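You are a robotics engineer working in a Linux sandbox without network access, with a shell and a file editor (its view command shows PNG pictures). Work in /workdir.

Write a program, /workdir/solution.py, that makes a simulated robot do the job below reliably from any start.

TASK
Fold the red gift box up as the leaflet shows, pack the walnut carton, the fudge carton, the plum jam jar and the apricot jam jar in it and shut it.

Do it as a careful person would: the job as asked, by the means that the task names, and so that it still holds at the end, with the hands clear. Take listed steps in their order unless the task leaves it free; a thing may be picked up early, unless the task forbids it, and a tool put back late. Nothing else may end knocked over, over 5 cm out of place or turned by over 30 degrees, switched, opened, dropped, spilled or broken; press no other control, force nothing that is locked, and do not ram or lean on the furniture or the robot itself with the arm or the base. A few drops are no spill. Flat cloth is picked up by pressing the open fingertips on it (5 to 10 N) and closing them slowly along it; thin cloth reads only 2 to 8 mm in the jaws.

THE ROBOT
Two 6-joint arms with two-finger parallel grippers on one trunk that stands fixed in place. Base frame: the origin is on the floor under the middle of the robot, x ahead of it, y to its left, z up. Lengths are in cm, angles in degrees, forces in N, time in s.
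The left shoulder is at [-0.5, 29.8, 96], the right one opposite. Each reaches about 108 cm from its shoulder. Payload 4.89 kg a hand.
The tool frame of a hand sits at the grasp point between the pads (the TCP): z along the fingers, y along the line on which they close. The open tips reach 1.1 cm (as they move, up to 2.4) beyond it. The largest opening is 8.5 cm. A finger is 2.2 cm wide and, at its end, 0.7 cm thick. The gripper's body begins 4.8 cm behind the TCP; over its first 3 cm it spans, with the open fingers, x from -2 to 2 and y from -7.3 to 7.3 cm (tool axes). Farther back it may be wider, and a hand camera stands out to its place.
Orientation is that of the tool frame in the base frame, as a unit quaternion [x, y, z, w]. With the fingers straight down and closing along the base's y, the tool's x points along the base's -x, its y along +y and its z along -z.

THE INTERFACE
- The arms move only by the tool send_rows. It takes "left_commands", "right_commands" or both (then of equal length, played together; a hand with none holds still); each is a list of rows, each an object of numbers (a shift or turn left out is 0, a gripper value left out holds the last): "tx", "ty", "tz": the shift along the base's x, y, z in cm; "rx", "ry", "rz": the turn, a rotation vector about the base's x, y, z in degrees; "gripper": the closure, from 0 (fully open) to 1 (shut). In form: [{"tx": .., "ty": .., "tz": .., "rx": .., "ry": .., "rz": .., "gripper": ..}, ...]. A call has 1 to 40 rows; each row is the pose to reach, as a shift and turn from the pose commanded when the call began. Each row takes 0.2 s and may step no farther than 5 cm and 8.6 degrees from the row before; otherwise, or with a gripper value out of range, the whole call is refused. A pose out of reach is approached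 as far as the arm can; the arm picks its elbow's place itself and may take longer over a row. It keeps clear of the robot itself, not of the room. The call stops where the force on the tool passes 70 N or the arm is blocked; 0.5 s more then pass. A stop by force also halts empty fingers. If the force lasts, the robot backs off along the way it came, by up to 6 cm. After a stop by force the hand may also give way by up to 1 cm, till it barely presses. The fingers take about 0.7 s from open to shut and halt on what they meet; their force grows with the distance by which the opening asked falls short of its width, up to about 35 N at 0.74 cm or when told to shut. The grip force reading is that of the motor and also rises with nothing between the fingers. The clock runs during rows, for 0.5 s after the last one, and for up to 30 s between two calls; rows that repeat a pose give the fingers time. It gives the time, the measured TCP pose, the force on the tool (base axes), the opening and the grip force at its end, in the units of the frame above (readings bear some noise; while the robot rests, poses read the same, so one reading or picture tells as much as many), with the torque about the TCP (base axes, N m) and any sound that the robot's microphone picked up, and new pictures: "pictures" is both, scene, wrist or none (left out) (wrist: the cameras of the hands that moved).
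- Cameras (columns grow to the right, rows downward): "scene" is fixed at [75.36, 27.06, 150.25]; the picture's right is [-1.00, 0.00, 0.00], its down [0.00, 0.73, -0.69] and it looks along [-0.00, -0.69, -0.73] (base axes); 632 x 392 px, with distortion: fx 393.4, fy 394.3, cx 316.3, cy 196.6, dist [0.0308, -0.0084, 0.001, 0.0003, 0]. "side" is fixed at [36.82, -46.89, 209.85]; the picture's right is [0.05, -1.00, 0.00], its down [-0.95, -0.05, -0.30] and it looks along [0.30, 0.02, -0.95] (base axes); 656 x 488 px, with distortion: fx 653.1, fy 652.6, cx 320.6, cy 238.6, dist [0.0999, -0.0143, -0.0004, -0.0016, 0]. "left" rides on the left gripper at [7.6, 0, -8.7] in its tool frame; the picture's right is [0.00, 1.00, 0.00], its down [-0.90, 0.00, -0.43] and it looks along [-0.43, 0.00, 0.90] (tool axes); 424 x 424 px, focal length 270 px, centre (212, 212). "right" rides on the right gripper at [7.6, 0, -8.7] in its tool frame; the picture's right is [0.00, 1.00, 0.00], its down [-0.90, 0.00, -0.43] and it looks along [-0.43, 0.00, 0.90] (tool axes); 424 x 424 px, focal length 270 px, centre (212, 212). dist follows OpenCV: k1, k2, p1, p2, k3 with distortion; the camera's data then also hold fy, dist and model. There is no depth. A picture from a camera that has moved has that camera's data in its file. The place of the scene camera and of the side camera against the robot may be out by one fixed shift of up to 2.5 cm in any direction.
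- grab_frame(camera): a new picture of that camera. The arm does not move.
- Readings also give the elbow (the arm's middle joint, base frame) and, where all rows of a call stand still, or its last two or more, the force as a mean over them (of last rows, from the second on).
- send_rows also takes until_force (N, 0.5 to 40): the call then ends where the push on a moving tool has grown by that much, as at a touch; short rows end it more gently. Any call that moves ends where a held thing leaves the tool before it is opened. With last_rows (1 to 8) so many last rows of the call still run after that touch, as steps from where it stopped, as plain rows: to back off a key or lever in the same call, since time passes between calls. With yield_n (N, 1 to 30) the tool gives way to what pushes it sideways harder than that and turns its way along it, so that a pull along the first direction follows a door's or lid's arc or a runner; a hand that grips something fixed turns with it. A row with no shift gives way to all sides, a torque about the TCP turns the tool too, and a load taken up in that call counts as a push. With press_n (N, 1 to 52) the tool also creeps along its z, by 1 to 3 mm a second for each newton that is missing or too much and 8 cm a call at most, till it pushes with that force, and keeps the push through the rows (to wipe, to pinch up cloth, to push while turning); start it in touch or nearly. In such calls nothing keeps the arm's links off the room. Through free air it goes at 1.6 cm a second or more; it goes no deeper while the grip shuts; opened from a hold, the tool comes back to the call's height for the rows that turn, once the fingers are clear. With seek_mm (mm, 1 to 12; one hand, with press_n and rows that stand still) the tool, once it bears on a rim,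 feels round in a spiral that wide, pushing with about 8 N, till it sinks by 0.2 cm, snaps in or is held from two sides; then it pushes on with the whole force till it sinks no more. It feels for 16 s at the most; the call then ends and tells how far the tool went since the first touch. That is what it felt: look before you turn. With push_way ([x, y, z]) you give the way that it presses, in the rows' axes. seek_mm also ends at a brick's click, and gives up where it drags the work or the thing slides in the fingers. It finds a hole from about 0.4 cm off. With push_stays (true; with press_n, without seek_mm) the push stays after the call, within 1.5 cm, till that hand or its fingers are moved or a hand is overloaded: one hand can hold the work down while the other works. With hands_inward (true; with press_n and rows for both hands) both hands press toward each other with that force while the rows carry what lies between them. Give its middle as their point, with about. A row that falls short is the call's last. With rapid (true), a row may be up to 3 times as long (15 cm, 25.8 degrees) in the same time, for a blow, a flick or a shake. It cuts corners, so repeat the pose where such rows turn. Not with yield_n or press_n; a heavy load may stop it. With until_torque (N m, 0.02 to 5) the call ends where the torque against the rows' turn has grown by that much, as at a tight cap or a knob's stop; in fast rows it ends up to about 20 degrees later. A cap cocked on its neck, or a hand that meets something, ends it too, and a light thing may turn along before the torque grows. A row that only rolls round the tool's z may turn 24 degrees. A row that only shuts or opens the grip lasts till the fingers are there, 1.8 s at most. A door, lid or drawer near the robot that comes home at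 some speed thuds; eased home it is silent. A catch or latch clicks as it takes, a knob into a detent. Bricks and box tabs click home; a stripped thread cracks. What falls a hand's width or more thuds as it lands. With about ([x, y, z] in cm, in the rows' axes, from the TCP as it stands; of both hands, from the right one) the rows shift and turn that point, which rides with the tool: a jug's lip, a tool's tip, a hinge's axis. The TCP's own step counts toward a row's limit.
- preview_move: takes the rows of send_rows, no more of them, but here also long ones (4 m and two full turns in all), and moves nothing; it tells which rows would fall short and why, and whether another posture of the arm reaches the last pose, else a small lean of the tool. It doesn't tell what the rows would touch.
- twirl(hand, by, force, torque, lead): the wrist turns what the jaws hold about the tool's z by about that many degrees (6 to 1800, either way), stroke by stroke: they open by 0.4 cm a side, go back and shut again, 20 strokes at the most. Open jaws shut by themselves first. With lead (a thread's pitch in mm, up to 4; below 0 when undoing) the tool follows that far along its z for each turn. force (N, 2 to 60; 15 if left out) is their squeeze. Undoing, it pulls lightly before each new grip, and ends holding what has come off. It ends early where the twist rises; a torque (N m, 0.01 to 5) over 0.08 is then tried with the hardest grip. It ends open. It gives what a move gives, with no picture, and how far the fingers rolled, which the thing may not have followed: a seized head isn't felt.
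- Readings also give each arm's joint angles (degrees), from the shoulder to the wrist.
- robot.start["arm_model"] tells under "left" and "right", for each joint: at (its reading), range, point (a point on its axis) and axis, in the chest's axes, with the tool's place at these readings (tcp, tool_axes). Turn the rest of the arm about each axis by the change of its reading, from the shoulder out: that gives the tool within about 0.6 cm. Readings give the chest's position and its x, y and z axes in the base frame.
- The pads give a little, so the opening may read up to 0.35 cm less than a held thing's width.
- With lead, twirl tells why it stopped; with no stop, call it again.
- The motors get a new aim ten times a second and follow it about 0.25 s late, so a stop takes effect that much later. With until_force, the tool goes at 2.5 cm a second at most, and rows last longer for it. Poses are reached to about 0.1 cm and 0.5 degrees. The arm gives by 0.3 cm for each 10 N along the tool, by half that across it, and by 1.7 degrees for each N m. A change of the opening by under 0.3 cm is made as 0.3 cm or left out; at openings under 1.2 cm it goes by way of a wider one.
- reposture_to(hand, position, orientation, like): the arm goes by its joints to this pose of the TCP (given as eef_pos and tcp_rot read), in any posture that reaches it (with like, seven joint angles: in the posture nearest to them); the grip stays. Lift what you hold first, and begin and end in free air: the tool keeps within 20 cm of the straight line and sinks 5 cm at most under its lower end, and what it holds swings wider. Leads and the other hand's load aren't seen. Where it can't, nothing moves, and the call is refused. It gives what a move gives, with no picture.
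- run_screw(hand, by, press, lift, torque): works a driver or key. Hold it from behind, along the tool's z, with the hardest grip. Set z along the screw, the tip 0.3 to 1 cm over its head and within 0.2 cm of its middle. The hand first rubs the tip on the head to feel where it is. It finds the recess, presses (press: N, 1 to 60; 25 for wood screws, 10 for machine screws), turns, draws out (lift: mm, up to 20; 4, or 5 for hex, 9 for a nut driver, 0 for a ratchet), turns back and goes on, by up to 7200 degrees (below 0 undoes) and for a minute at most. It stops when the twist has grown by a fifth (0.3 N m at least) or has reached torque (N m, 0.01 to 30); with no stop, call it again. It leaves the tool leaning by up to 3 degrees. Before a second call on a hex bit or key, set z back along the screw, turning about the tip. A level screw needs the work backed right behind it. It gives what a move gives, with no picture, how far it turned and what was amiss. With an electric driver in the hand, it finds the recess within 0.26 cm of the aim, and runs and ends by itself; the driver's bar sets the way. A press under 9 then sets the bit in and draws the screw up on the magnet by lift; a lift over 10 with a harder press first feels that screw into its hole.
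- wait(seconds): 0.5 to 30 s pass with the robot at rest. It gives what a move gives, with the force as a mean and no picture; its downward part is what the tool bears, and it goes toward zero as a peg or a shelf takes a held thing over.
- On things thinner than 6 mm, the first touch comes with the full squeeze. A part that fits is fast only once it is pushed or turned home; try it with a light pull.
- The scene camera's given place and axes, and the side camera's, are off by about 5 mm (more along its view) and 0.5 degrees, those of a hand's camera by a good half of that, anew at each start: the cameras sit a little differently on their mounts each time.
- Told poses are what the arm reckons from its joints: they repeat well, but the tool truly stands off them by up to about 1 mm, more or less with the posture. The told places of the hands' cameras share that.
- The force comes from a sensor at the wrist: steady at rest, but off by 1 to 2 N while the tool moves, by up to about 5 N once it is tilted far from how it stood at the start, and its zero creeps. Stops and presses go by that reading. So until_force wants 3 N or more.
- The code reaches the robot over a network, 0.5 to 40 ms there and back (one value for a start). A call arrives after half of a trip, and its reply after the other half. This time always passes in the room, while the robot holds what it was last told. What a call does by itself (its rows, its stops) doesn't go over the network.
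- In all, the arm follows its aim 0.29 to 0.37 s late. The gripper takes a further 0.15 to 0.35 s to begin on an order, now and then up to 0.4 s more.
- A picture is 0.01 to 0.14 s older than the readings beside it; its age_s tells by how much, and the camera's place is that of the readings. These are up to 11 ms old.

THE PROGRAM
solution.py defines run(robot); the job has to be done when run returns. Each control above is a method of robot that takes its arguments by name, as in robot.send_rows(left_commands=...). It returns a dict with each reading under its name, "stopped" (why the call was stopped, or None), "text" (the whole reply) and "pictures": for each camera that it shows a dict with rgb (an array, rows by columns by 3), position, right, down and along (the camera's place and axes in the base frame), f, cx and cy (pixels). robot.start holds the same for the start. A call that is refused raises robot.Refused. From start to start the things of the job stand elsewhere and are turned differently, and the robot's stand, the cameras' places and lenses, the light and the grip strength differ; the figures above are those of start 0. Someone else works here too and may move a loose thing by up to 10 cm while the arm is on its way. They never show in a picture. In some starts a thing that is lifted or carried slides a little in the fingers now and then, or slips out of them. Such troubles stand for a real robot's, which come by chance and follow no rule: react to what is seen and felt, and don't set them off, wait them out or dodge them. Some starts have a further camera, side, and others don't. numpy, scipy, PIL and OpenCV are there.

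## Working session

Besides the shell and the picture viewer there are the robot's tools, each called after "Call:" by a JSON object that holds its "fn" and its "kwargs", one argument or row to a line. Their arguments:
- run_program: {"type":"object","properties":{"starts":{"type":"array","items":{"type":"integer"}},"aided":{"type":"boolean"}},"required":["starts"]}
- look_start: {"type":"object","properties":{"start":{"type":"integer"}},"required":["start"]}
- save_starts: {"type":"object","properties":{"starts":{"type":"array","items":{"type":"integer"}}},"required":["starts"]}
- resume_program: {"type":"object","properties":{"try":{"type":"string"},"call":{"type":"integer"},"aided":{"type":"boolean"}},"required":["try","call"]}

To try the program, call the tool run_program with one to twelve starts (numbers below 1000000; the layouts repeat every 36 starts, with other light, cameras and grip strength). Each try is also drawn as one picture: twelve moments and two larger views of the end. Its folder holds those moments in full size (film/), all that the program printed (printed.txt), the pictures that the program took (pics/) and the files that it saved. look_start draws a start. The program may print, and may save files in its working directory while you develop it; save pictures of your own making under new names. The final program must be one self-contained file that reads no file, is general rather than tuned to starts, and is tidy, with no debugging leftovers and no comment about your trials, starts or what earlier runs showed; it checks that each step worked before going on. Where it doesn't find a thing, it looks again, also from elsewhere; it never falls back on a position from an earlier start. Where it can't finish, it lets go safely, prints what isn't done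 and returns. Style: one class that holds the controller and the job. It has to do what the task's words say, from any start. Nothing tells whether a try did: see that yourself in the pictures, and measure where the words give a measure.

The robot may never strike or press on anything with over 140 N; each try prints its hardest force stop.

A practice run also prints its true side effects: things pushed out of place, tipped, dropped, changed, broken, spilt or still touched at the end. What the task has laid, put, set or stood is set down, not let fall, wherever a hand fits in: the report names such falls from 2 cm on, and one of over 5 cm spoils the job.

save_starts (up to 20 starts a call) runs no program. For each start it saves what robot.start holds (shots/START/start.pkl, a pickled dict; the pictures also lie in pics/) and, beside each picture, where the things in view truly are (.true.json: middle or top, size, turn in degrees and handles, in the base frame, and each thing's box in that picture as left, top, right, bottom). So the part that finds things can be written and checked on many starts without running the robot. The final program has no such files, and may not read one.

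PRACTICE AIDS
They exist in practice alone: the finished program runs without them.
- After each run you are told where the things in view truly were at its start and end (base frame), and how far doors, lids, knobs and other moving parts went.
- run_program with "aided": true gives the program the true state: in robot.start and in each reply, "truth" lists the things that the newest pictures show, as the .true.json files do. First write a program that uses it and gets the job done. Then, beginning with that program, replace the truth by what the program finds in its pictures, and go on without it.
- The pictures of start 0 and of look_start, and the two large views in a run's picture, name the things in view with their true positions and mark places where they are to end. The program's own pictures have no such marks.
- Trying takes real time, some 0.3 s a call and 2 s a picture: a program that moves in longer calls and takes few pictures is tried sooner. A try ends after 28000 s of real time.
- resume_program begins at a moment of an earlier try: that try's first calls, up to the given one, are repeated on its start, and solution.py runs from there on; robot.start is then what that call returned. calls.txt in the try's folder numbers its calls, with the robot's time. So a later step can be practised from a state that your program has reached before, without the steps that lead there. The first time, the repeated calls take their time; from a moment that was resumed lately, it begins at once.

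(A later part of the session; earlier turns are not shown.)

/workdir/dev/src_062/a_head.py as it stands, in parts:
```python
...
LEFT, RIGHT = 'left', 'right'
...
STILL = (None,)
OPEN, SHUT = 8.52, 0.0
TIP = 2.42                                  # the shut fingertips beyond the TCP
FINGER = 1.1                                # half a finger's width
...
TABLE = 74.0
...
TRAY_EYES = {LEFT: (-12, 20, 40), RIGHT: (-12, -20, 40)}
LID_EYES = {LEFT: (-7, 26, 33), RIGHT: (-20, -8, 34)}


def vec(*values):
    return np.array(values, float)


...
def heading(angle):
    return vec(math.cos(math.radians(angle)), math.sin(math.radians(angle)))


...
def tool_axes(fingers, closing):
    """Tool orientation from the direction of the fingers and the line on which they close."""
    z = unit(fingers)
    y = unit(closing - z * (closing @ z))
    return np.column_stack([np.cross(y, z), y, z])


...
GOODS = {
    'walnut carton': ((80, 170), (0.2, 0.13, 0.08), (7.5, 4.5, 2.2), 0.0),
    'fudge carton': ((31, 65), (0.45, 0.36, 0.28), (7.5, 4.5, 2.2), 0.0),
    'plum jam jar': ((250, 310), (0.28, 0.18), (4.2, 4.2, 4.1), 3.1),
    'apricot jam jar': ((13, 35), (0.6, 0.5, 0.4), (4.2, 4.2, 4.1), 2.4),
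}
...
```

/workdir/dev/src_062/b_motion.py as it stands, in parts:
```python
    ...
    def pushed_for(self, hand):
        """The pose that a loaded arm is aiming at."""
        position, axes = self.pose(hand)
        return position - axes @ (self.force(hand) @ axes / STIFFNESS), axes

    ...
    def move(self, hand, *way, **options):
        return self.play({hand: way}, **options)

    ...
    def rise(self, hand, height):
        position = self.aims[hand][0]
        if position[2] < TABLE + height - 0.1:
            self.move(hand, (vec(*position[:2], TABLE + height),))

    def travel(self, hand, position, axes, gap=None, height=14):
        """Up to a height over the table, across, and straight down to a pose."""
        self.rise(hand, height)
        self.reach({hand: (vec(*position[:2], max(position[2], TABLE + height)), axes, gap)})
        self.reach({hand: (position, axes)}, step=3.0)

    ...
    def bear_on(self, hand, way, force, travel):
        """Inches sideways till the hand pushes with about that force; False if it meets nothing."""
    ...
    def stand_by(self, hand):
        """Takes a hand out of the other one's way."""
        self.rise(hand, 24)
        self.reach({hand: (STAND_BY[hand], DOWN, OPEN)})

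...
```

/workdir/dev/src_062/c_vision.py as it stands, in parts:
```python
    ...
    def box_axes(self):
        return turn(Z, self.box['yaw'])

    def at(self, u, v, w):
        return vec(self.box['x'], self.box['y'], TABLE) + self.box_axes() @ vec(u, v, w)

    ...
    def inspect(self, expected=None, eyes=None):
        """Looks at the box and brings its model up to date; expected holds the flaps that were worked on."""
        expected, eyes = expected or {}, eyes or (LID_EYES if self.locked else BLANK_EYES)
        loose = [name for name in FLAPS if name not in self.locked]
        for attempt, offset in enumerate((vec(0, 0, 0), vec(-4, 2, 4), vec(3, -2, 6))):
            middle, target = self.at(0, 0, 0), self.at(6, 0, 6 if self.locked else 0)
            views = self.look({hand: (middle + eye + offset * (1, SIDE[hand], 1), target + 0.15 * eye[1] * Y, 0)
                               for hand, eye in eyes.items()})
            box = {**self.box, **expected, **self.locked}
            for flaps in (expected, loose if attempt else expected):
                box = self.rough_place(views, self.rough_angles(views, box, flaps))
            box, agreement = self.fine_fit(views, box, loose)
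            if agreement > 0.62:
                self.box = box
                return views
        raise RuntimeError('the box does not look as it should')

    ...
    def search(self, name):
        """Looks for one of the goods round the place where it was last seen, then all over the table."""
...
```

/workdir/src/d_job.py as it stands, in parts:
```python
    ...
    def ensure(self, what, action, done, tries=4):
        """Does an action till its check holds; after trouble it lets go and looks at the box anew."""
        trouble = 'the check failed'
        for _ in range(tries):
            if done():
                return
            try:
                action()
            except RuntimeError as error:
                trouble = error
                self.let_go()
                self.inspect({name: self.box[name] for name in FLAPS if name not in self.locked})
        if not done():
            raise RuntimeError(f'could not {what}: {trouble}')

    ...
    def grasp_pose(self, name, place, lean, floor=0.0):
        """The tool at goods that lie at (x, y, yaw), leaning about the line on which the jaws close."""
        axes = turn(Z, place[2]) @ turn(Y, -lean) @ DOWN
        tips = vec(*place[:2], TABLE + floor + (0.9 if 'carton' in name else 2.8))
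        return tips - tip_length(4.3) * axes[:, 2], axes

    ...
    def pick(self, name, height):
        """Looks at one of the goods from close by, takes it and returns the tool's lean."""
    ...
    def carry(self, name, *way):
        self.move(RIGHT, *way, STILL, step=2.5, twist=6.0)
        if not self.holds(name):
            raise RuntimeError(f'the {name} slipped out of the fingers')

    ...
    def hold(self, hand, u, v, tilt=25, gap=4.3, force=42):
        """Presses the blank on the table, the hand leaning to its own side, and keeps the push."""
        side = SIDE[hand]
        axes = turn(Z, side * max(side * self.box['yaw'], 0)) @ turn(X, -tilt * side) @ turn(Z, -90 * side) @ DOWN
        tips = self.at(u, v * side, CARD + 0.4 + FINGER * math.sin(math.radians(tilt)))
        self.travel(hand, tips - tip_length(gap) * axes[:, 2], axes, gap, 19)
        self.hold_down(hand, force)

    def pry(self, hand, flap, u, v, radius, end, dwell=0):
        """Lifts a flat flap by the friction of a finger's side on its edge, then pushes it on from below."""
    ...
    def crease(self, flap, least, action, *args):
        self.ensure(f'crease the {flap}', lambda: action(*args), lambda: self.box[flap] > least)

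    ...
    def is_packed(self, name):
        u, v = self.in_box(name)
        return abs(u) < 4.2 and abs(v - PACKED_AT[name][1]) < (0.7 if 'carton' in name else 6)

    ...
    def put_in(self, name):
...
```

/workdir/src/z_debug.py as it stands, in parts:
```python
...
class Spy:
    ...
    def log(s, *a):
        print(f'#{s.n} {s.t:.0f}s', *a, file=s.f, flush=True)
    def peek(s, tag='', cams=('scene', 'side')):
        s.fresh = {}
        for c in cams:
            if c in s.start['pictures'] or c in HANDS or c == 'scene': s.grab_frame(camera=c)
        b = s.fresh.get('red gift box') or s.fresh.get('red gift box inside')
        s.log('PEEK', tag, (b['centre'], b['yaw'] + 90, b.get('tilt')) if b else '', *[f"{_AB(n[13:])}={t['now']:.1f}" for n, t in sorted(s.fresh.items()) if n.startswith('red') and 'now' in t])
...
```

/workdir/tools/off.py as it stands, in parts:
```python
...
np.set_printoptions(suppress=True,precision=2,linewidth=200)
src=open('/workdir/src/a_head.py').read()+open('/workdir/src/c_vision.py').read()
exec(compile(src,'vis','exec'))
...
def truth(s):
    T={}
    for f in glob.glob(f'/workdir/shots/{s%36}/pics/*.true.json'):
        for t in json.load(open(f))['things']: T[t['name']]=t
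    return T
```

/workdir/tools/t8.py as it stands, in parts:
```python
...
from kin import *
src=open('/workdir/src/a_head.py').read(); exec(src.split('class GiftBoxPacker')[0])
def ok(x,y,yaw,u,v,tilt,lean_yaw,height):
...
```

```bash
cd /workdir; sed -n '/put_aside plum/,$p' runs/063_start207/log.txt | head -60 | cut -c1-210; echo; sed -n '/put_aside plum/,$p' runs/063_start202/log.txt | tail -18 | cut -c1-250
```

```text
#26 40s > put_aside plum jam jar
#26 40s > pick plum jam jar 14
#28 41s   .  r[1] [ 64.26 -78.    87.96] F[-1.   0.2  0.3] g7.2 
#29 46s   .  r[21] [74.85 -2.18 89.7 ] F[-1.  -0.9 -0.1] g8.48 
#30 47s   .  r[2] [74.85 -2.2  89.7 ] F[-0.9 -1.  -0.3] g8.48 
#31 47s SPOT plum jam jar [76.43 -1.26  0.  ] 
#32 48s   .  r[3] [75.77 -1.67 82.36] F[-1.1 -0.5  0.4] g7.2 
#33 50s   . {'until_force': 6} r[1] [75.76 -1.69 78.89] F[-1.4 -0.6  0.3] g7.2 
#34 52s   .  r[1] [75.77 -1.7  78.9 ] F[-1.4 -0.5  0.4] g4.16 
#35 54s   .  r[34] [ 75.39 -12.9   80.39] F[-1.2 -0.3 -0.5] g0.4 STOP stopped in row 6 (right hand): the held thing left the tool; the commanded pose is now the
#35 54s LEFT-TOOL
#35 54s !! put_aside the load slipped out of the fingers
#35 54s > let_go
#36 55s   .  l[1] [ 54.96  24.99 104.01] F[-0.5  0.6 -0.4] g8.52 
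#37 56s   .  l[2] [ 54.95  25.01 104.65] F[-0.4  0.2 -0.5] g8.52 
#38 57s   .  l[2] [ 54.94  25.   103.99] F[-0.1  0.   0.2] g8.52 
#39 58s   .  r[1] [ 75.39 -12.9   80.39] F[-1.2 -0.4 -0.4] g1.48 
#40 59s   .  r[2] [ 75.36 -12.89  80.99] F[-1.3 -0.7  0.1] g1.48 
#41 61s   .  r[6] [ 75.36 -12.89 101.99] F[-1.3 -0.5 -0.1] g1.48 
#42 64s   .  r[13] [ 58.01 -55.01 104.02] F[0.  0.  0.2] g8.52 
#43 68s   .  l[13] [ 73.62 -15.2  102.89] F[-1.   1.2 -2.2] g8.52 r[13] [ 73.55 -46.46 103.31] F[-0.4 -0.2 -0.4] g8.52 
#45 68s SEE 0.91 [ 73.65 -31.2   19.89] 
#45 68s > put_aside plum jam jar
#45 68s > pick plum jam jar 14
#49 68s !! pick the plum jam jar is out of reach
#49 68s > let_go
#50 70s   .  r[1] [ 73.52 -46.43 103.3 ] F[-0.6 -0.6 -0.1] g8.52 
#51 71s   .  r[2] [ 73.5  -46.43 103.92] F[-0.5 -0.5 -0.5] g8.52 
#52 73s   .  r[6] [ 58.03 -54.99 104.02] F[0.  0.1 0.2] g8.52 
#53 74s   .  l[1] [ 73.61 -15.18 102.9 ] F[-0.5 -0.1 -1.5] g8.52 
#54 75s   .  l[2] [ 73.63 -15.18 103.42] F[-0.2  0.5 -1.6] g8.52 
#55 78s   .  l[13] [ 54.91  24.96 104.03] F[-0.2 -0.3 -0.8] g8.52 
#56 81s   .  l[13] [ 73.57 -15.14 102.91] F[-0.9  0.7 -1.7] g8.52 r[13] [ 73.59 -46.45 103.27] F[-1.1 -0.4 -0.4] g8.52 
#57 83s   .  l[3] [ 73.57 -15.11 102.93] F[-1.2  0.3 -1.7] g8.52 
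#58 84s   .  l[2] [ 73.71 -15.12 103.02] F[-1.4 -0.3 -1.7] g8.52 
#60 84s SEE 0.91 [ 73.65 -31.21  19.93] 
#60 84s > put_aside plum jam jar
#60 84s > pick plum jam jar 14
#64 84s !! pick the plum jam jar is out of reach
#64 84s > let_go
#65 86s   .  r[1] [ 73.57 -46.43 103.27] F[-0.8 -0.5 -0.5] g8.52 
#66 87s   .  r[2] [ 73.56 -46.43 103.78] F[-0.6 -0.4 -0.7] g8.52 
#67 89s   .  r[6] [ 58.02 -55.04 104.06] F[-0.3 -0.5  0.3] g8.52 
#68 89s   .  l[1] [ 73.7  -15.12 103.01] F[-1.3  0.8 -1.7] g8.52 
#69 91s   .  l[2] [ 73.64 -15.13 103.59] F[-0.6  0.1 -2.1] g8.52 
#70 94s   .  l[13] [ 55.08  24.96 104.1 ] F[-0.1 -0.6  0.1] g8.52 
#71 95s   .  l[3] [ 55.1   24.95 104.09] F[-0.1 -0.5 -0.1] g8.52 
#72 96s   .  l[2] [ 55.01  24.98 104.  ] F[-0.2  0.2 -0.4] g8.52 
#73 100s   .  l[13] [ 73.65 -15.11 102.94] F[-0.9  0.4 -1.3] g8.52 r[13] [ 73.58 -46.46 103.39] F[-0.5 -0.3 -0.2] g8.52 
#75 100s SEE 0.91 [ 73.65 -31.21  19.89] 
#75 100s > put_aside plum jam jar
#75 100s > pick plum jam jar 14
#79 100s !! pick the plum jam jar is out of reach
#79 100s > let_go
#80 102s   .  r[1] [ 73.57 -46.46 103.4 ] F[-0.6 -0.5 -0.3] g8.52 
#81 103s   .  r[2] [ 73.58 -46.44 104.05] F[-0.3 -0.1 -0.9] g8.52 
#82 104s   .  r[6] [ 58.   -55.05 104.  ] F[-0.5  0.4  0. ] g8.52 
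#83 105s   .  l[1] [ 73.66 -15.1  102.92] F[-1.   0.4 -1.9] g8.52 
#84 106s   .  l[2] [ 73.67 -15.1  103.51] F[-0.2  0.4 -2. ] g8.52 
#85 110s   .  l[13] [ 54.93  25.   103.99] F[ 0.2  0.7 -0.5] g8.52 

#36 55s   .  l[1] [ 54.98  25.   103.96] F[-0.3  0.5  0. ] g8.51 
#37 56s   .  l[2] [ 54.97  25.   104.59] F[ 0.   0.2 -0.2] g8.51 
#38 57s   .  l[2] [ 55.    25.   103.93] F[ 0.   0.5 -0.5] g8.51 
#39 58s   .  r[1] [70.33 -8.84 80.3 ] F[-0.6  0.2  0. ] g1.48 
#40 60s   .  r[2] [70.32 -8.86 80.88] F[-0.7 -0.2 -1.2] g1.48 
#41 62s   .  r[6] [ 70.31  -8.88 101.98] F[ 0.4 -0.3 -0.3] g1.48 
#42 65s   .  r[13] [ 58.01 -55.01 104.03] F[-0.1  0.9  0.3] g8.51 
#43 68s   .  l[14] [ 76.02 -12.59 103.21] F[0.3 0.6 0.8] g8.51 r[14] [ 77.66 -49.92 103.2 ] F[-1.2  1.   0.1] g8.51  TEXT left hand out of reach, approached as far as the arm can: row 12 (row 12: joint 3 at its end (1 is at the shoulder); short by 2.
#43 68s !! inspect a pose was out of reach
#43 68s > let_go
#44 69s   .  l[1] [ 76.05 -12.58 103.24] F[-0.1 -0.1  1.3] g8.51 
#45 70s   .  l[2] [ 75.98 -12.47 103.83] F[0.2 0.5 0.6] g8.51 
#46 74s   .  l[12] [ 55.11  24.82 103.98] F[-0.2 -0.2 -0.2] g8.51 
#47 75s   .  l[3] [ 55.1   24.82 103.99] F[ 0.1 -0.1 -0.1] g8.51 
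#48 76s   .  l[2] [ 55.    25.03 104.08] F[0.2 0.2 0.1] g8.51 
#49 77s   .  r[1] [ 77.65 -49.94 103.2 ] F[-0.5  0.9 -0.3] g8.51 
#50 78s   .  r[2] [ 77.64 -49.95 103.82] F[-0.6  0.5 -0.5] g8.51 
#51 80s   .  r[7] [ 58.01 -55.06 104.02] F[0.1 0.3 0.3] g8.51 
```

```bash
cd /workdir; for r in 063_start200 063_start208 063_start203; do echo == $r; grep -m1 -B1 -A19 "> lift_front_wall" runs/$r/log.txt | cut -c1-230 | grep -v "^#[0-9]* [0-9]*s   .  l\[[0-9]*\] \[.*g8" | tail -14; done; grep -h "passed its limit" runs/063_start200/calls.txt | head -2 | cut -c1-600
```

```text
== 063_start200
#70 119s   .  r[2] [ 57.51 -17.96  76.36] F[0.4 0.1 0.1] g0.0 (lF[-7.  5. 42.]) 
#71 120s   .  r[2] [ 57.78 -17.94  76.42] F[-0.3  0.3  0.2] g0.0 (lF[-7.  5. 42.]) 
#72 122s   .  r[2] [ 57.86 -17.98  76.39] F[-3.7  1.5  1.1] g0.0 (lF[-6.  5. 42.]) 
#73 122s   .  r[2] [ 57.88 -17.98  76.39] F[-9.  -0.5  3.3] g0.0 (lF[-6.  5. 42.]) 
#74 124s   .  r[2] [ 57.89 -17.98  76.4 ] F[-11.4   0.5   4.3] g0.0 (lF[-6.  4. 41.]) 
#75 125s   .  r[2] [ 57.9  -17.98  76.4 ] F[-11.4   0.9   3.8] g0.0 (lF[-6.  4. 41.]) 
#76 126s   .  r[2] [ 57.93 -17.97  76.41] F[-13.9   1.3   4.9] g0.0 (lF[-6.  4. 41.]) 
#77 127s   .  r[20] [ 58.06 -17.99  76.85] F[0.2 0.1 0.3] g0.0 STOP stopped in row 4 (left hand): the force on the tool passed its limit at 70 N (the readings
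#77 127s !! lift_front_wall the arm met something
#77 127s > let_go
#78 129s   .  r[1] [ 57.94 -17.95  76.86] F[ 0.1  0.2 -0.2] g1.5 
#79 130s   .  r[2] [ 57.87 -17.91  77.48] F[ 0.1  0.1 -0.3] g1.5 
#80 132s   .  r[7] [ 57.83 -17.93 102.09] F[-0.2  0.3 -0.5] g1.5 
#81 135s   .  r[11] [ 57.96 -55.   104.05] F[0.2 0.2 0.2] g8.47 
== 063_start208
#70 118s   .  r[2] [ 58.48 -18.32  76.38] F[-0.7  0.8 -0.2] g0.0 (lF[-6.  1. 42.]) 
#71 119s   .  r[2] [ 58.75 -18.38  76.43] F[-0.6  0.   0.6] g0.0 (lF[-6.  2. 42.]) 
#72 120s   .  r[2] [ 58.8  -18.38  76.41] F[-5.1  1.1  1.2] g0.0 (lF[-6.  1. 42.]) 
#73 121s   .  r[2] [ 58.81 -18.36  76.4 ] F[-10.    2.    2.6] g0.0 (lF[-6.  1. 42.]) 
#74 122s   .  r[2] [ 58.82 -18.35  76.41] F[-12.6   0.7   3.1] g0.0 (lF[-6.  1. 42.]) 
#75 123s   .  r[2] [ 58.83 -18.35  76.41] F[-12.3   0.5   2.8] g0.0 (lF[-5.  1. 42.]) 
#76 124s   .  r[2] [ 58.84 -18.35  76.41] F[-14.1   2.8   3.3] g0.0 (lF[-5.  1. 42.]) 
#77 128s   .  r[20] [ 60.65 -18.72  79.78] F[-2.3  0.5  1.5] g0.0 STOP stopped in row 19 (left hand): the force on the tool passed its limit at 70 N (the reading
#77 128s !! lift_front_wall the arm met something
#77 128s > let_go
#78 131s   .  r[1] [ 60.66 -18.73  79.92] F[-0.5  0.9  0.1] g1.61 
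#79 132s   .  r[2] [ 60.63 -18.71  80.66] F[-0.8  0.6 -1. ] g1.61 
#80 134s   .  r[6] [ 60.59 -18.75 101.97] F[ 0.  -0.1  0. ] g1.61 
#81 137s   .  r[11] [ 57.94 -55.03 104.02] F[-1.3  1.2  0.3] g8.51 
== 063_start203
#64 112s   .  r[7] [ 57.78 -20.24  87.99] F[0.9 0.4 0.2] g0.0 (lF[-8.  5. 42.]) 
#65 113s   .  r[5] [ 57.81 -20.25  76.44] F[-0.3  0.4  0.2] g0.0 (lF[-8.  5. 42.]) 
#66 114s   .  r[2] [ 58.01 -20.27  76.4 ] F[-0.6  0.3  0.4] g0.0 (lF[-7.  5. 42.]) 
#67 116s   .  r[2] [ 58.24 -20.3   76.39] F[ 0.1 -0.1  0.2] g0.0 (lF[-7.  5. 42.]) 
#68 116s   .  r[2] [ 58.27 -20.3   76.43] F[-5.3  0.4  0.5] g0.0 (lF[-7.  5. 41.]) 
#69 118s   .  r[2] [ 58.31 -20.3   76.41] F[-12.5  -1.8   3.4] g0.0 (lF[-6.  5. 41.]) 
#70 122s   .  r[20] [ 66.14 -20.76  81.57] F[-3.9  0.4 -0.8] g0.0 (lF[-3.  4. 42.]) 
#71 124s   . {'seconds': 1} (lF[-3.  4. 42.]) 
#72 125s   .  r[2] [ 61.84 -20.51  81.66] F[ 0.   0.7 -0.1] g0.0 (lF[-3.  4. 42.]) 
#73 126s   .  r[2] [ 61.85 -20.52  82.27] F[ 0.1 -0.3  0.4] g0.0 (lF[-3.  4. 42.]) 
#74 127s   .  r[2] [ 61.9  -20.49  88.  ] F[ 0.5 -0.7  0.2] g0.0 (lF[-3.  4. 42.]) 
#75 128s   .  l[2] [ 77.29 -20.34  76.7 ] F[ 2.5 -5.  15.6] g4.51 
#76 130s   .  l[3] [ 77.12 -20.08  85.22] F[-0.9  1.6 -0.5] g4.28 STOP stopped in row 3 (left hand): the held thing left the tool; the commanded pose is now the 
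#76 130s LEFT-TOOL
```

```bash
cd /workdir; python3 - <<'E'
def edit(p,pairs):
    s=open(p).read()
    for a,b in pairs:
        assert s.count(a)==1,(s.count(a),a)
        s=s.replace(a,b)
    open(p,'w').write(s)
edit('src/d_job.py',[('''if name not in self.locked})
        if not done''','''if name not in self.locked})
                self.stand_by(LEFT)
        if not done''')])
edit('src/c_vision.py',[('''            middle, target = self.at(0, 0, 0), self.at(6, 0, 6 if self.locked else 0)
''','''            middle, target = np.clip(self.at(0, 0, 0), *IN_SIGHT), self.at(6, 0, 6 if self.locked else 0)
''')])
edit('src/a_head.py',[('''LID_EYES = {LEFT: (-7, 26, 33), RIGHT: (-20, -8, 34)}
''','''LID_EYES = {LEFT: (-7, 26, 33), RIGHT: (-20, -8, 34)}
IN_SIGHT = ((66, -28, TABLE), (74, -14, TABLE))  # how far they can follow the box
''')])
E
sed -n 75,78p runs/063_start200/calls.txt | cut -c1-500; grep -h "passed its limit" runs/0[56]*/log.txt | cut -c1-100; grep -l "passed its limit" runs/0[56]*/log.txt
cat > dev/x2.py <<'E'
g.pressing={LEFT:42}; self=g; hand=RIGHT
self.aims[RIGHT]=self.pushed_for(RIGHT)
outward=self.box_axes()@vec(-1,0,0); start=self.aims[hand][0]; radius=6.55
def arc(angle, bite, radius=radius, start=start, outward=outward):
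    along, up = (radius - bite) * heading(angle)
    return start + (along - radius) * outward + up * Z
r.log(self.reply['text'])
try:
    self.move(hand,*[(arc(*p),) for p in [(4, 0.05), (10, 0.1), (17, 0.17), (24, 0.22), (30, 0.27), (30, 0.27)]])
except RuntimeError: pass
r.log(self.reply['text'])
r.peek('a',cams=('scene','left','right'))
E
python3 tools/build.py resume 063_start200 76 "$(cat dev/x2.py)"
```

```text
75 124.7 s send_rows
76 125.7 s send_rows
77 126.9 s send_rows
78 129.0 s send_rows
#279 519s   . {'press_n': 40, 'push_stays': True} r[7] [ 67.33 -26.33  76.85] F[ 0.4 -1.   1.1] g0.1
#73 128s   .  r[20] [ 61.56 -19.56  79.81] F[-0.8  0.3 -0.9] g0.0 (lF[-2.  2.  8.]) STOP stopped in 
#77 127s   .  r[20] [ 58.06 -17.99  76.85] F[0.2 0.1 0.3] g0.0 STOP stopped in row 4 (left hand): th
#77 128s   .  r[20] [ 60.65 -18.72  79.78] F[-2.3  0.5  1.5] g0.0 STOP stopped in row 19 (left hand)
runs/058_start27/log.txt
runs/062_start110/log.txt
runs/063_start200/log.txt
runs/063_start208/log.txt
unused: set()
```

Call:
{"fn": "resume_program", "kwargs": {
  "try": "063_start200",
  "call": 76,
  "aided": true
}}

```text
start 200: the program ran to its end; ended at 127 s after 4 calls; force stops 1, the hardest at 70 N; side effects: gift is still touched; gift back is still touched; picture: runs/064_start200/film.png
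truly, at the start (base frame, cm): red gift box middle [78.1, -25.3, 74.1], turned -96.0 degrees; walnut carton middle [97.3, -6.0, 75.1], turned -95.0 degrees; red gift box inside top [78.5, -25.3, 74.3], turned -96.0 degrees; fudge carton middle [86.6, -59.4, 75.1], turned -64.0 degrees; plum jam jar middle [65.4, -9.8, 76.0], turned -66.0 degrees; apricot jam jar middle [66.8, -53.8, 76.0], turned -69.0 degrees; jar lid middle [72.5, 12.0, 75.3], turned 0.0 degrees; airlock cap middle [83.5, 8.5, 74.8], turned 0.0 degrees; red gift box left front ear middle [70.1, -12.1, 74.1], turned to -0.0 degrees (shut 90.0, open 0.0); airlock float middle [83.5, 15.5, 75.7], turned 0.0 degrees; red gift box left inner wall middle [80.2, -5.0, 74.1], turned to 0.0 degrees (shut 90.0, open 0.0); sauerkraut jar middle [77.5, 27.0, 80.2], turned -90.0 degrees; red gift box left wall top middle [79.8, -8.5, 74.1], turned to 0.0 degrees (shut 90.0, open 0.0); red gift box left outer wall middle [79.5, -12.2, 74.1], turned to 0.0 degrees (shut 90.0, open 0.0); red gift box right front ear middle [67.6, -36.5, 74.1], turned to -0.0 degrees (shut 90.0, open 0.0); red gift box right inner wall middle [76.1, -45.5, 74.1], turned to 0.0 degrees (shut 90.0, open 0.0)
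truly, at the end (base frame, cm): red gift box middle [71.4, -23.3, 74.1], turned -98.0 degrees; walnut carton middle [64.9, -69.1, 75.1], turned -90.0 degrees; red gift box inside top [71.8, -23.4, 74.3], turned -98.0 degrees; fudge carton middle [86.6, -59.4, 75.1], turned -64.0 degrees; plum jam jar middle [74.2, -78.0, 76.0], turned -92.0 degrees; apricot jam jar middle [65.1, -78.0, 76.0], turned -69.0 degrees; red gift box front wall middle [62.1, -22.1, 74.2], turned to 0.8 degrees (shut 90.0, open 0.0); red gift box back wall middle [80.8, -24.6, 74.1], turned to 0.0 degrees (shut 90.0, open 0.0); red gift box left back ear middle [82.3, -12.4, 74.2], turned to 0.1 degrees (shut 90.0, open 0.0); red gift box left outer wall middle [73.2, -10.3, 74.2], turned to 0.6 degrees (shut 90.0, open 0.0); red gift box left front ear middle [63.8, -9.9, 74.2], turned to 0.0 degrees (shut 90.0, open 0.0); red gift box left wall top middle [73.6, -6.7, 74.2], turned to -0.1 degrees (shut 90.0, open 0.0); red gift box lid middle [90.0, -25.8, 74.1], turned to 0.0 degrees (shut 90.0, open 0.0); red gift box left lid wing middle [91.6, -14.7, 74.2], turned to 0.1 degrees (shut 90.0, open 0.0); red gift box right front ear middle [60.6, -34.2, 74.2], turned to 0.0 degrees (shut 90.0, open 0.0); red gift box left inner wall middle [74.1, -3.1, 74.3], turned to -0.1 degrees (shut 90.0, open 0.0)
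truly, parts that move: red gift box left front ear turns from 90 (shut) to 0 (open) degrees: -0 at the start, -0 to -0 on the way, 0 at the end; red gift box left inner wall turns from 90 (shut) to 0 (open) degrees: 0 at the start, -0.1 to 0 on the way, -0.1 at the end; red gift box left wall top turns from 90 (shut) to 0 (open) degrees: 0 at the start, -0.1 to 0 on the way, -0.1 at the end; red gift box left outer wall turns from 90 (shut) to 0 (open) degrees: 0 at the start, 0 to 0.6 on the way, 0.6 at the end; red gift box right front ear turns from 90 (shut) to 0 (open) degrees: -0 at the start, -0 to -0 on the way, 0 at the end; red gift box right inner wall turns from 90 (shut) to 0 (open) degrees: 0 at the start, 0 to 0 on the way, -0 at the end; red gift box front wall turns from 90 (shut) to 0 (open) degrees: 0 at the start, 0 to 0.8 on the way, 0.8 at the end; red gift box left back ear turns from 90 (shut) to 0 (open) degrees: 0 at the start, 0 to 0.1 on the way, 0.1 at the end
```

```bash
cd /workdir; cut -c1-420 runs/064_start200/log.txt | grep -v "joint\|chest\|elbow"; grep -m1 -A12 "> lift_front_wall" runs/063_start200/log.txt | cut -c1-160; ls runs/064_start200/pics runs/064_start200/film
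```

```text
#76 0s time: 125.7
left_eef_pos: [76.59, -19.44, 76.66]
left_tcp_rot: [0.683, 0.681, -0.19, 0.187]
left_contact_force: [-5.5, 4.2, 41.2]
left_still pressing with: 42
left_moment: [-0.19, 0.68, -0.02]
left_finger_gap: 4.56
left_grasp_force: 10.2
right_eef_pos: [57.92, -17.97, 76.4]
right_tcp_rot: [0.066, 0.998, -0.002, -0.006]
right_contact_force: [-13.9, 1.3, 4.9]
right_moment: [-0.08, 0.19, 0.0]
right_finger_gap: 0.0
right_grasp_force: 17.6
#77 127s   .  r[6] [ 58.12 -18.01  76.61] F[-0.1 -0.1  0.8] g0.0 STOP stopped in row 3 (left hand): the force on the tool passed its limit at 70 N (the readings
#77 127s time: 126.8
left_eef_pos: [76.73, -19.42, 76.8]
left_tcp_rot: [0.681, 0.68, -0.191, 0.191]
left_contact_force: [0.5, 3.2, 2.4]
left_moment: [-0.21, 0.03, -0.03]
left_finger_gap: 4.15
left_grasp_force: 0.6
right_eef_pos: [58.12, -18.01, 76.61]
right_tcp_rot: [0.066, 0.998, -0.002, -0.009]
right_contact_force: [-0.1, -0.1, 0.8]
right_moment: [0.02, -0.01, 0.0]
right_finger_gap: 0.0
right_grasp_force: 20.6
stops so far: 1, the hardest at 70 N
stopped in row 3 (left hand): the force on the tool passed its limit at 70 N (the readings are from after the stop); the commanded pose is now the measured one
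#80 127s PEEK a ([71.4, -23.3, 74.1], -8.0, 0) bw=0.0 fw=0.8 lbe=0.1 lfe=0.0 liw=-0.1 lw=0.1 low=0.6 lr=-0.1 lid=0.0 rfe=0.0
#64 106s > lift_front_wall
#65 109s   .  l[14] [ 76.37 -19.44  92.94] F[ 0.1  2.  -0.6] g4.32 
#66 112s   .  l[7] [ 76.43 -19.42  77.06] F[-0.2  1.6 -0.7] g4.32 
#67 114s   . {'press_n': 42, 'push_stays': True} l[7] [ 76.57 -19.46  76.68] F[-7.2  5.1 41.9] g4.59 
#68 117s   .  r[8] [ 57.27 -17.89  87.97] F[ 0.2 -0.1 -0.2] g0.0 (lF[-7.  5. 42.]) 
#69 118s   .  r[5] [ 57.3 -17.9  76.4] F[0.2 0.5 0.3] g0.0 (lF[-7.  4. 42.]) 
#70 119s   .  r[2] [ 57.51 -17.96  76.36] F[0.4 0.1 0.1] g0.0 (lF[-7.  5. 42.]) 
#71 120s   .  r[2] [ 57.78 -17.94  76.42] F[-0.3  0.3  0.2] g0.0 (lF[-7.  5. 42.]) 
#72 122s   .  r[2] [ 57.86 -17.98  76.39] F[-3.7  1.5  1.1] g0.0 (lF[-6.  5. 42.]) 
#73 122s   .  r[2] [ 57.88 -17.98  76.39] F[-9.  -0.5  3.3] g0.0 (lF[-6.  5. 42.]) 
#74 124s   .  r[2] [ 57.89 -17.98  76.4 ] F[-11.4   0.5   4.3] g0.0 (lF[-6.  4. 41.]) 
#75 125s   .  r[2] [ 57.9  -17.98  76.4 ] F[-11.4   0.9   3.8] g0.0 (lF[-6.  4. 41.]) 
#76 126s   .  r[2] [ 57.93 -17.97  76.41] F[-13.9   1.3   4.9] g0.0 (lF[-6.  4. 41.]) 
runs/064_start200/film:
00_0s.png
01_15s.png
02_26s.png
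03_37s.png
04_51s.png
05_63s.png
06_69s.png
07_85s.png
08_96s.png
09_109s.png
10_124s.png
11_127s.png

runs/064_start200/pics:
098_scene.json
098_scene.png
099_left.json
099_left.png
100_right.json
100_right.png
```

```bash
cd /workdir; python3 - <<'E'
import glob,re
for d in sorted(glob.glob('runs/06[23]_*')):
    L=open(d+'/log.txt').read().split('\n')
    try: i=next(k for k,l in enumerate(L) if '> lift_front_wall' in l)
    except StopIteration: continue
    b=[l for l in L[:i] if ' SEE ' in l][-1]; a=next(l for l in L[i:] if ' SEE ' in l)
    h=next(l for l in L[i:] if 'push_stays' in l)
    f=lambda l:re.search(r'SEE \S+ \[([^\]]*)\]',l).group(1).split()
    st='STOP' if any('passed its limit' in l for l in L[i:i+22]) else ''
    print(d[5:],f(b),f(a),h[h.index('l[7]')+4:][:50],a.split()[-1],st)
E
```

```text
062_start108 ['71.73', '-23.85', '2.03'] ['72.1', '-23.77', '1.8']  [ 76.63 -19.12  76.56] F[-5.4  2.5 41. ] g4.48  fw=56/54 
062_start109 ['71.91', '-24.91', '-10.37'] ['72.16', '-24.75', '-10.85']  [ 77.59 -21.25  76.55] F[-7.5  4.1 41.2] g4.57  fw=57/54 
062_start110 ['72.69', '-24.96', '-8.9'] ['73.76', '-25.24', '-8.98']  [ 78.26 -21.16  76.73] F[-5.8  4.8 41.7] g4.56  lw=3 STOP
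062_start111 ['71.4', '-23.62', '-6.61'] ['71.63', '-23.5', '-6.74']  [ 76.85 -19.64  76.66] F[-7.1  3.8 40.9] g4.49  fw=57/55 
062_start112 ['71.59', '-24.03', '-12.25'] ['71.81', '-23.9', '-12.19']  [ 77.31 -20.57  76.58] F[-6.   5.5 41.4] g4.64  fw=55/54 
062_start114 ['71.93', '-24.58', '4.3'] ['72.25', '-24.47', '3.96']  [ 76.61 -19.55  76.58] F[-9.6  5.3 41.1] g4.45  fw=56/54 
062_start115 ['71.7', '-23.9', '-6.87'] ['72.1', '-23.82', '-6.93']  [ 77.16 -19.9   76.62] F[-5.9  4.  41. ] g4.62  fw=56/54 
062_start118 ['72.08', '-25.69', '-1.43'] ['72.53', '-25.58', '-1.53']  [ 77.23 -21.22  76.66] F[-4.4  3.3 41.1] g4.6  fw=56/54 
063_start200 ['71.02', '-23.3', '-7.52'] ['71.42', '-23.31', '-7.77']  [ 76.57 -19.46  76.68] F[-7.2  5.1 41.9] g4.59  -7.77] STOP
063_start201 ['72.08', '-24.77', '7.26'] ['72.4', '-24.72', '7.21']  [ 76.58 -19.61  76.6 ] F[-7.   4.  41.6] g4.64  fw=56 
063_start203 ['71.81', '-24.63', '-3.66'] ['72.13', '-24.43', '-3.93']  [ 77.19 -20.46  76.59] F[-7.3  5.2 41.8] g4.84  fw=55 
063_start204 ['71.68', '-23.8', '5.18'] ['71.82', '-23.63', '5.21']  [ 76.34 -18.78  76.64] F[-5.4  5.  40.6] g4.51  fw=57 
063_start205 ['72.02', '-24.48', '-8.62'] ['72.36', '-24.38', '-8.78']  [ 77.52 -20.7   76.63] F[-6.1  1.7 40.7] g4.5  fw=55 
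063_start206 ['71.32', '-23.82', '-9.29'] ['71.54', '-23.71', '-9.31']  [ 76.93 -20.06  76.63] F[-7.9  5.9 41.7] g4.55  fw=57 
063_start208 ['71.61', '-24.35', '-10.94'] ['72.69', '-24.66', '-10.97']  [ 77.3  -20.78  76.61] F[-6.3  1.6 42.1] g4.75  fw=30 STOP
063_start209 ['71.73', '-24.48', '-8.21'] ['72.14', '-24.48', '-8.72']  [ 77.29 -20.62  76.62] F[-6.   3.4 41.3] g4.47  fw=56 
063_start210 ['71.99', '-24.49', '2.34'] ['72.36', '-24.42', '2.18']  [ 76.9  -19.69  76.58] F[-5.9  4.8 40.3] g4.67  fw=56 
063_start211 ['71.5', '-23.45', '-0.91'] ['71.77', '-23.35', '-1.16']  [ 76.68 -18.96  76.63] F[-4.9  5.  41. ] g4.65  fw=56 
```

```bash
cd /workdir; for r in 063_start200 063_start208 062_start110; do grep -m1 "> lift_front_wall" runs/$r/log.txt; done
cat > dev/x3.py <<'E'
self=g
self.hold(LEFT, 5, 3.5, tilt=30)
r.peek('held',cams=('left','scene'))
outward=self.box_axes()@vec(-1,0,0); hand=RIGHT; radius=6.55
edge=self.at(-12.7,3.5,TIP)
self.travel(hand, edge + (FINGER + 0.5) * outward, tool_axes(-Z, np.cross(outward, Z)), SHUT)
self.bear_on(hand, -outward, 14, 1.6)
start=self.aims[hand][0]
def arc(angle, bite, radius=radius, start=start, outward=outward):
    along, up = (radius - bite) * heading(angle)
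    return start + (along - radius) * outward + up * Z
lift = [(4, 0.05), (10, 0.1), (17, 0.17), (24, 0.22), (30, 0.27), (30, 0.27), (30, -0.8), (12, -0.8), (1, -0.8)]
push = [(1, -0.8), (1, 0.1), (1, 0.1), (8, 0.2), (16, 0.25), (24, 0.3), (32, 0.3)]
way=[arc(*p) for p in lift+push]
way+=list(np.linspace(way[-1],arc(102,1.2),9)[1:])
for p in way:
    self.move(hand,(p,))
    q=self.reply; r.log('L',q['left_eef_pos'],q['left_contact_force'],q['left_moment'],q['left_finger_gap'],q['left_grasp_force'])
r.peek('end',cams=('left','scene'))
E
python3 tools/build.py resume 063_start208 64 "$(cat dev/x3.py)"
```

```text
#64 106s > lift_front_wall
#64 104s > lift_front_wall
#62 105s > lift_front_wall
unused: set()
```

Call:
{"fn": "resume_program", "kwargs": {
  "try": "063_start208",
  "call": 64,
  "aided": true
}}

```text
start 208: the program ran to its end; ended at 142 s after 39 calls; force stops 0; side effects: gift is still touched; gift front is still touched; gift back is still touched; picture: runs/065_start208/film.png
truly, at the start (base frame, cm): red gift box middle [73.5, -28.6, 74.1], turned -99.0 degrees; walnut carton middle [95.0, -6.0, 75.1], turned -110.0 degrees; red gift box inside top [73.8, -28.7, 74.3], turned -99.0 degrees; fudge carton middle [83.3, -51.6, 75.1], turned -80.0 degrees; plum jam jar middle [66.5, -4.8, 76.0], turned -73.0 degrees; apricot jam jar middle [76.0, -64.4, 76.0], turned -97.0 degrees; red gift box right front ear middle [62.4, -39.3, 74.1], turned to -0.0 degrees (shut 90.0, open 0.0); jar lid middle [72.5, 12.0, 75.3], turned 0.0 degrees; red gift box right inner wall middle [70.4, -48.8, 74.1], turned to 0.0 degrees (shut 90.0, open 0.0); red gift box front wall middle [64.1, -27.2, 74.1], turned to 0.0 degrees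 (shut 90.0, open 0.0); red gift box right wall top middle [70.9, -45.2, 74.1], turned to 0.0 degrees (shut 90.0, open 0.0); red gift box right outer wall middle [71.5, -41.6, 74.1], turned to 0.0 degrees (shut 90.0, open 0.0); red gift box left front ear middle [66.1, -15.1, 74.1], turned to -0.0 degrees (shut 90.0, open 0.0); sauerkraut jar middle [77.5, 27.0, 80.2], turned -90.0 degrees; red gift box left inner wall middle [76.5, -8.5, 74.1], turned to 0.0 degrees (shut 90.0, open 0.0); airlock cap middle [83.5, 8.5, 74.8], turned 0.0 degrees
truly, at the end (base frame, cm): red gift box middle [72.0, -24.4, 74.1], turned -101.0 degrees; walnut carton middle [65.1, -69.0, 75.1], turned -90.0 degrees; red gift box inside top [72.4, -24.5, 74.3], turned -101.0 degrees; fudge carton middle [83.3, -51.6, 75.1], turned -80.0 degrees; plum jam jar middle [74.2, -77.9, 76.0], turned -102.0 degrees; apricot jam jar middle [65.2, -78.0, 76.0], turned -97.0 degrees; red gift box front wall middle [66.7, -23.4, 77.3], turned to 103.9 degrees (shut 90.0, open 0.0); red gift box back wall middle [81.3, -26.2, 74.1], turned to 0.0 degrees (shut 90.0, open 0.0); red gift box left back ear middle [83.4, -14.2, 74.1], turned to 0.0 degrees (shut 90.0, open 0.0); red gift box left front ear middle [69.0, -11.4, 77.2], turned to 0.0 degrees (shut 90.0, open 0.0); red gift box left outer wall middle [74.5, -11.5, 74.2], turned to 0.0 degrees (shut 90.0, open 0.0); red gift box left wall top middle [75.1, -7.9, 74.2], turned to -0.0 degrees (shut 90.0, open 0.0); red gift box lid middle [90.4, -28.0, 74.1], turned to -0.0 degrees (shut 90.0, open 0.0); red gift box left lid wing middle [92.6, -17.0, 74.2], turned to 0.2 degrees (shut 90.0, open 0.0); red gift box right front ear middle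 [64.4, -35.4, 77.2], turned to -0.0 degrees (shut 90.0, open 0.0); red gift box left inner wall middle [75.8, -4.4, 74.2], turned to -0.0 degrees (shut 90.0, open 0.0)
truly, parts that move: red gift box right front ear turns from 90 (shut) to 0 (open) degrees: -0 at the start, -0 to -0 on the way, -0 at the end; red gift box right inner wall turns from 90 (shut) to 0 (open) degrees: 0 at the start, 0 to 0 on the way, -0 at the end; red gift box front wall turns from 90 (shut) to 0 (open) degrees: 0 at the start, 0 to 103.9 on the way, 103.9 at the end; red gift box right wall top turns from 90 (shut) to 0 (open) degrees: 0 at the start, 0 to 0 on the way, -0 at the end; red gift box right outer wall turns from 90 (shut) to 0 (open) degrees: 0 at the start, 0 to 0.1 on the way, 0.1 at the end; red gift box left front ear turns from 90 (shut) to 0 (open) degrees: -0 at the start, -0 to -0 on the way, 0 at the end; red gift box left inner wall turns from 90 (shut) to 0 (open) degrees: 0 at the start, 0 to 0 on the way, -0 at the end; red gift box right back ear turns from 90 (shut) to 0 (open) degrees: 0 at the start, 0 to 0 on the way, 0 at the end
```

```bash
cd /workdir; d=$(ls -d runs/* | tail -1); grep -E " L |PEEK|STOP" $d/log.txt | cut -c1-150; grep "r\[1\]" $d/log.txt | cut -c1-80 | tail -9
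```

```text
#69 112s PEEK held ([71.7, -24.3, 74.1], -11.0, 0) bw=0.0 fw=0.1 lbe=0.0 lfe=0.0 liw=0.0 lw=0.2 low=0.0 lr=0.0 lid=-0.0 rbe=0.0
#78 123s L [77.32, -20.76, 76.64] [-5.1, 1.7, 40.5] [0.0, 0.5, 0.01] 4.6 9.9
#79 124s L [77.35, -20.77, 76.65] [-4.7, 1.3, 40.8] [0.04, 0.49, 0.0] 4.6 9.6
#80 125s L [77.37, -20.79, 76.65] [-4.2, 0.8, 40.5] [0.01, 0.38, 0.05] 4.6 9.3
#81 126s L [77.39, -20.81, 76.65] [-3.4, 0.5, 40.5] [-0.01, 0.26, 0.13] 4.6 9.5
#82 127s L [77.4, -20.81, 76.65] [-3.3, 0.0, 39.9] [0.0, 0.2, 0.14] 4.6 10.2
#83 128s L [77.4, -20.81, 76.65] [-3.4, 0.0, 40.0] [-0.01, 0.2, 0.17] 4.6 9.7
#84 128s L [77.4, -20.82, 76.65] [-4.4, 0.8, 40.6] [0.01, 0.22, 0.13] 4.6 9.6
#85 129s L [77.4, -20.82, 76.64] [-4.7, 0.4, 40.9] [0.02, 0.18, 0.18] 4.6 10.2
#86 130s L [77.4, -20.82, 76.64] [-4.5, 0.5, 40.8] [0.0, 0.21, 0.2] 4.6 9.7
#87 131s L [77.4, -20.82, 76.64] [-4.3, 0.6, 40.5] [-0.01, 0.19, 0.12] 4.6 9.7
#88 132s L [77.4, -20.82, 76.65] [-4.5, 0.4, 40.8] [0.02, 0.18, 0.18] 4.6 9.6
#89 133s L [77.4, -20.82, 76.65] [-4.1, 0.3, 40.3] [0.0, 0.19, 0.14] 4.6 9.8
#90 133s L [77.4, -20.82, 76.64] [-3.8, 0.2, 40.3] [0.01, 0.2, 0.14] 4.6 10.0
#91 134s L [77.4, -20.82, 76.64] [-3.9, 0.3, 40.2] [0.03, 0.18, 0.18] 4.6 9.8
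#92 135s L [77.4, -20.82, 76.64] [-4.3, 0.4, 40.4] [0.01, 0.17, 0.17] 4.6 9.6
#93 136s L [77.4, -20.82, 76.64] [-4.2, 0.3, 40.4] [-0.02, 0.18, 0.14] 4.6 9.8
#94 137s L [77.4, -20.82, 76.65] [-3.6, 0.1, 39.6] [-0.02, 0.14, 0.15] 4.6 9.6
#95 138s L [77.4, -20.82, 76.65] [-4.1, 0.3, 40.3] [0.01, 0.18, 0.13] 4.6 9.4
#96 138s L [77.4, -20.82, 76.64] [-4.1, 0.3, 40.3] [-0.02, 0.12, 0.16] 4.6 9.7
#97 139s L [77.41, -20.82, 76.63] [-4.5, 0.4, 40.7] [0.04, 0.14, 0.13] 4.6 9.8
#98 140s L [77.41, -20.82, 76.63] [-4.1, 0.3, 40.6] [0.02, 0.16, 0.12] 4.6 9.4
#99 141s L [77.41, -20.82, 76.63] [-4.2, 0.2, 40.6] [0.02, 0.15, 0.12] 4.6 10.0
#100 142s L [77.41, -20.82, 76.63] [-4.2, 0.6, 40.5] [-0.02, 0.15, 0.11] 4.6 9.9
#101 142s L [77.41, -20.82, 76.63] [-4.1, 0.4, 40.4] [0.0, 0.15, 0.13] 4.6 9.7
#103 142s PEEK end ([72.0, -24.4, 74.1], -11.0, 0) bw=0.0 fw=103.9 lbe=0.0 lfe=0.0 liw=-0.0 lw=0.2 low=0.0 lr=-0.0 lid=-0.0 rfe=-0.0
#93 136s   .  r[1] [ 60.32 -18.62  79.55] F[-4.6  2.4 -2.4] g0.0 (lF[-4.  0. 40.
#94 137s   .  r[1] [ 60.99 -18.73  80.08] F[-10.4   2.2   4.2] g0.0 (lF[-4.  0. 
#95 138s   .  r[1] [ 61.91 -18.85  80.27] F[-7.2  1.2  3.3] g0.0 (lF[-4.  0. 40.
#96 138s   .  r[1] [ 62.71 -19.05  80.54] F[-5.6  1.3  1.9] g0.0 (lF[-4.  0. 40.
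#97 139s   .  r[1] [ 63.55 -19.21  80.7 ] F[-4.   0.   0.4] g0.0 (lF[-4.  0. 41.
#98 140s   .  r[1] [ 64.34 -19.37  80.9 ] F[-3.8  1.1  1.1] g0.0 (lF[-4.  0. 41.
#99 141s   .  r[1] [ 65.15 -19.53  81.12] F[-3.9  1.5 -1.8] g0.0 (lF[-4.  0. 41.
#100 142s   .  r[1] [ 65.85 -19.66  81.34] F[-4.3  1.2  0.7] g0.0 (lF[-4.  1. 40
#101 142s   .  r[1] [ 66.67 -19.81  81.55] F[-4.7  1.1 -0.8] g0.0 (lF[-4.  0. 40
```

```bash
cd /workdir; cat > tools/ed.py <<'E'
def edit(p,*pairs):
    p='/workdir/src/'+p+'.py'; s=open(p).read()
    for a,b in pairs:
        assert s.count(a)==1,(s.count(a),a)
        s=s.replace(a,b)
    open(p,'w').write(s)
E
PYTHONPATH=tools python3 - <<'E'
from ed import edit
edit('d_job',('''    def pry(self, hand, flap, u, v, radius, end, dwell=0):
        """Lifts a flat flap by the friction of a finger's side on its edge, then pushes it on from below."""
''','''    def pry(self, hand, flap, u, v, radius, dwell=0):
        """Lifts a flat flap by the friction of a finger's side on its edge, then pushes it on from below.

        With a time to dwell it bends the flap past upright and holds it there; else it only starts the crease."""
'''),('''        way = [arc(*point) for point in lift * flat + push]
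        way += list(np.linspace(way[-1], arc(end, 0.3 if end < 60 else 1.2), 2 if end < 60 else 5)[1:])
''','''        push += [(40, 0.4), (48, 0.55), (56, 0.7), (68, 1.1), (84, 1.35), (102, 1.2)] if dwell else [(45, 0.3)]
        way = [arc(*point) for point in lift * flat + push]
'''),('(1.5 if end < 60 else 4.5)','(4.5 if dwell else 1.5)'),('6.55, 102, dwell=1','6.55, dwell=1'),('6.33, 45)','6.33)'),('5.65, 102, dwell=6','5.65, dwell=6'))
E
grep -n " > \(pack\|put_in\|shut\b\)" runs/063_start204/log.txt
cat > dev/x4.py <<'E'
self=g
name='plum jam jar'
lean=self.pick(name,14)
gate=self.at(1,-24,0)
outside,axes=self.grasp_pose(name,vec(*gate[:2],0),lean)
near=outside+11.2*Y
self.carry(name,(self.aims[RIGHT][0]+5*Z,),(outside+5*Z,axes),(outside+9*Z,),(near+9*Z,))
self.carrying=False
self.move(RIGHT,(None,None,6.0),STILL,STILL)
self.rise(RIGHT,24)
r.peek('dropped',cams=('right','scene')); r.log(r.truth[name])
for n in list(GOODS)[2:]:
    self.ensure(f'pack the {n}', lambda n=n,self=self: self.put_in(n), lambda n=n,self=self: self.is_packed(n), 6)
E
```

```text
387:#358 670s > pack
388:#358 670s > put_in walnut carton
430:#397 733s > put_in fudge carton
460:#424 775s > put_in plum jam jar
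485:#447 810s > put_in apricot jam jar
510:#470 846s > shut
```

```bash
cd /workdir; python3 tools/build.py resume 063_start204 424 "$(cat dev/x4.py)"
```

```text
unused: set()
```

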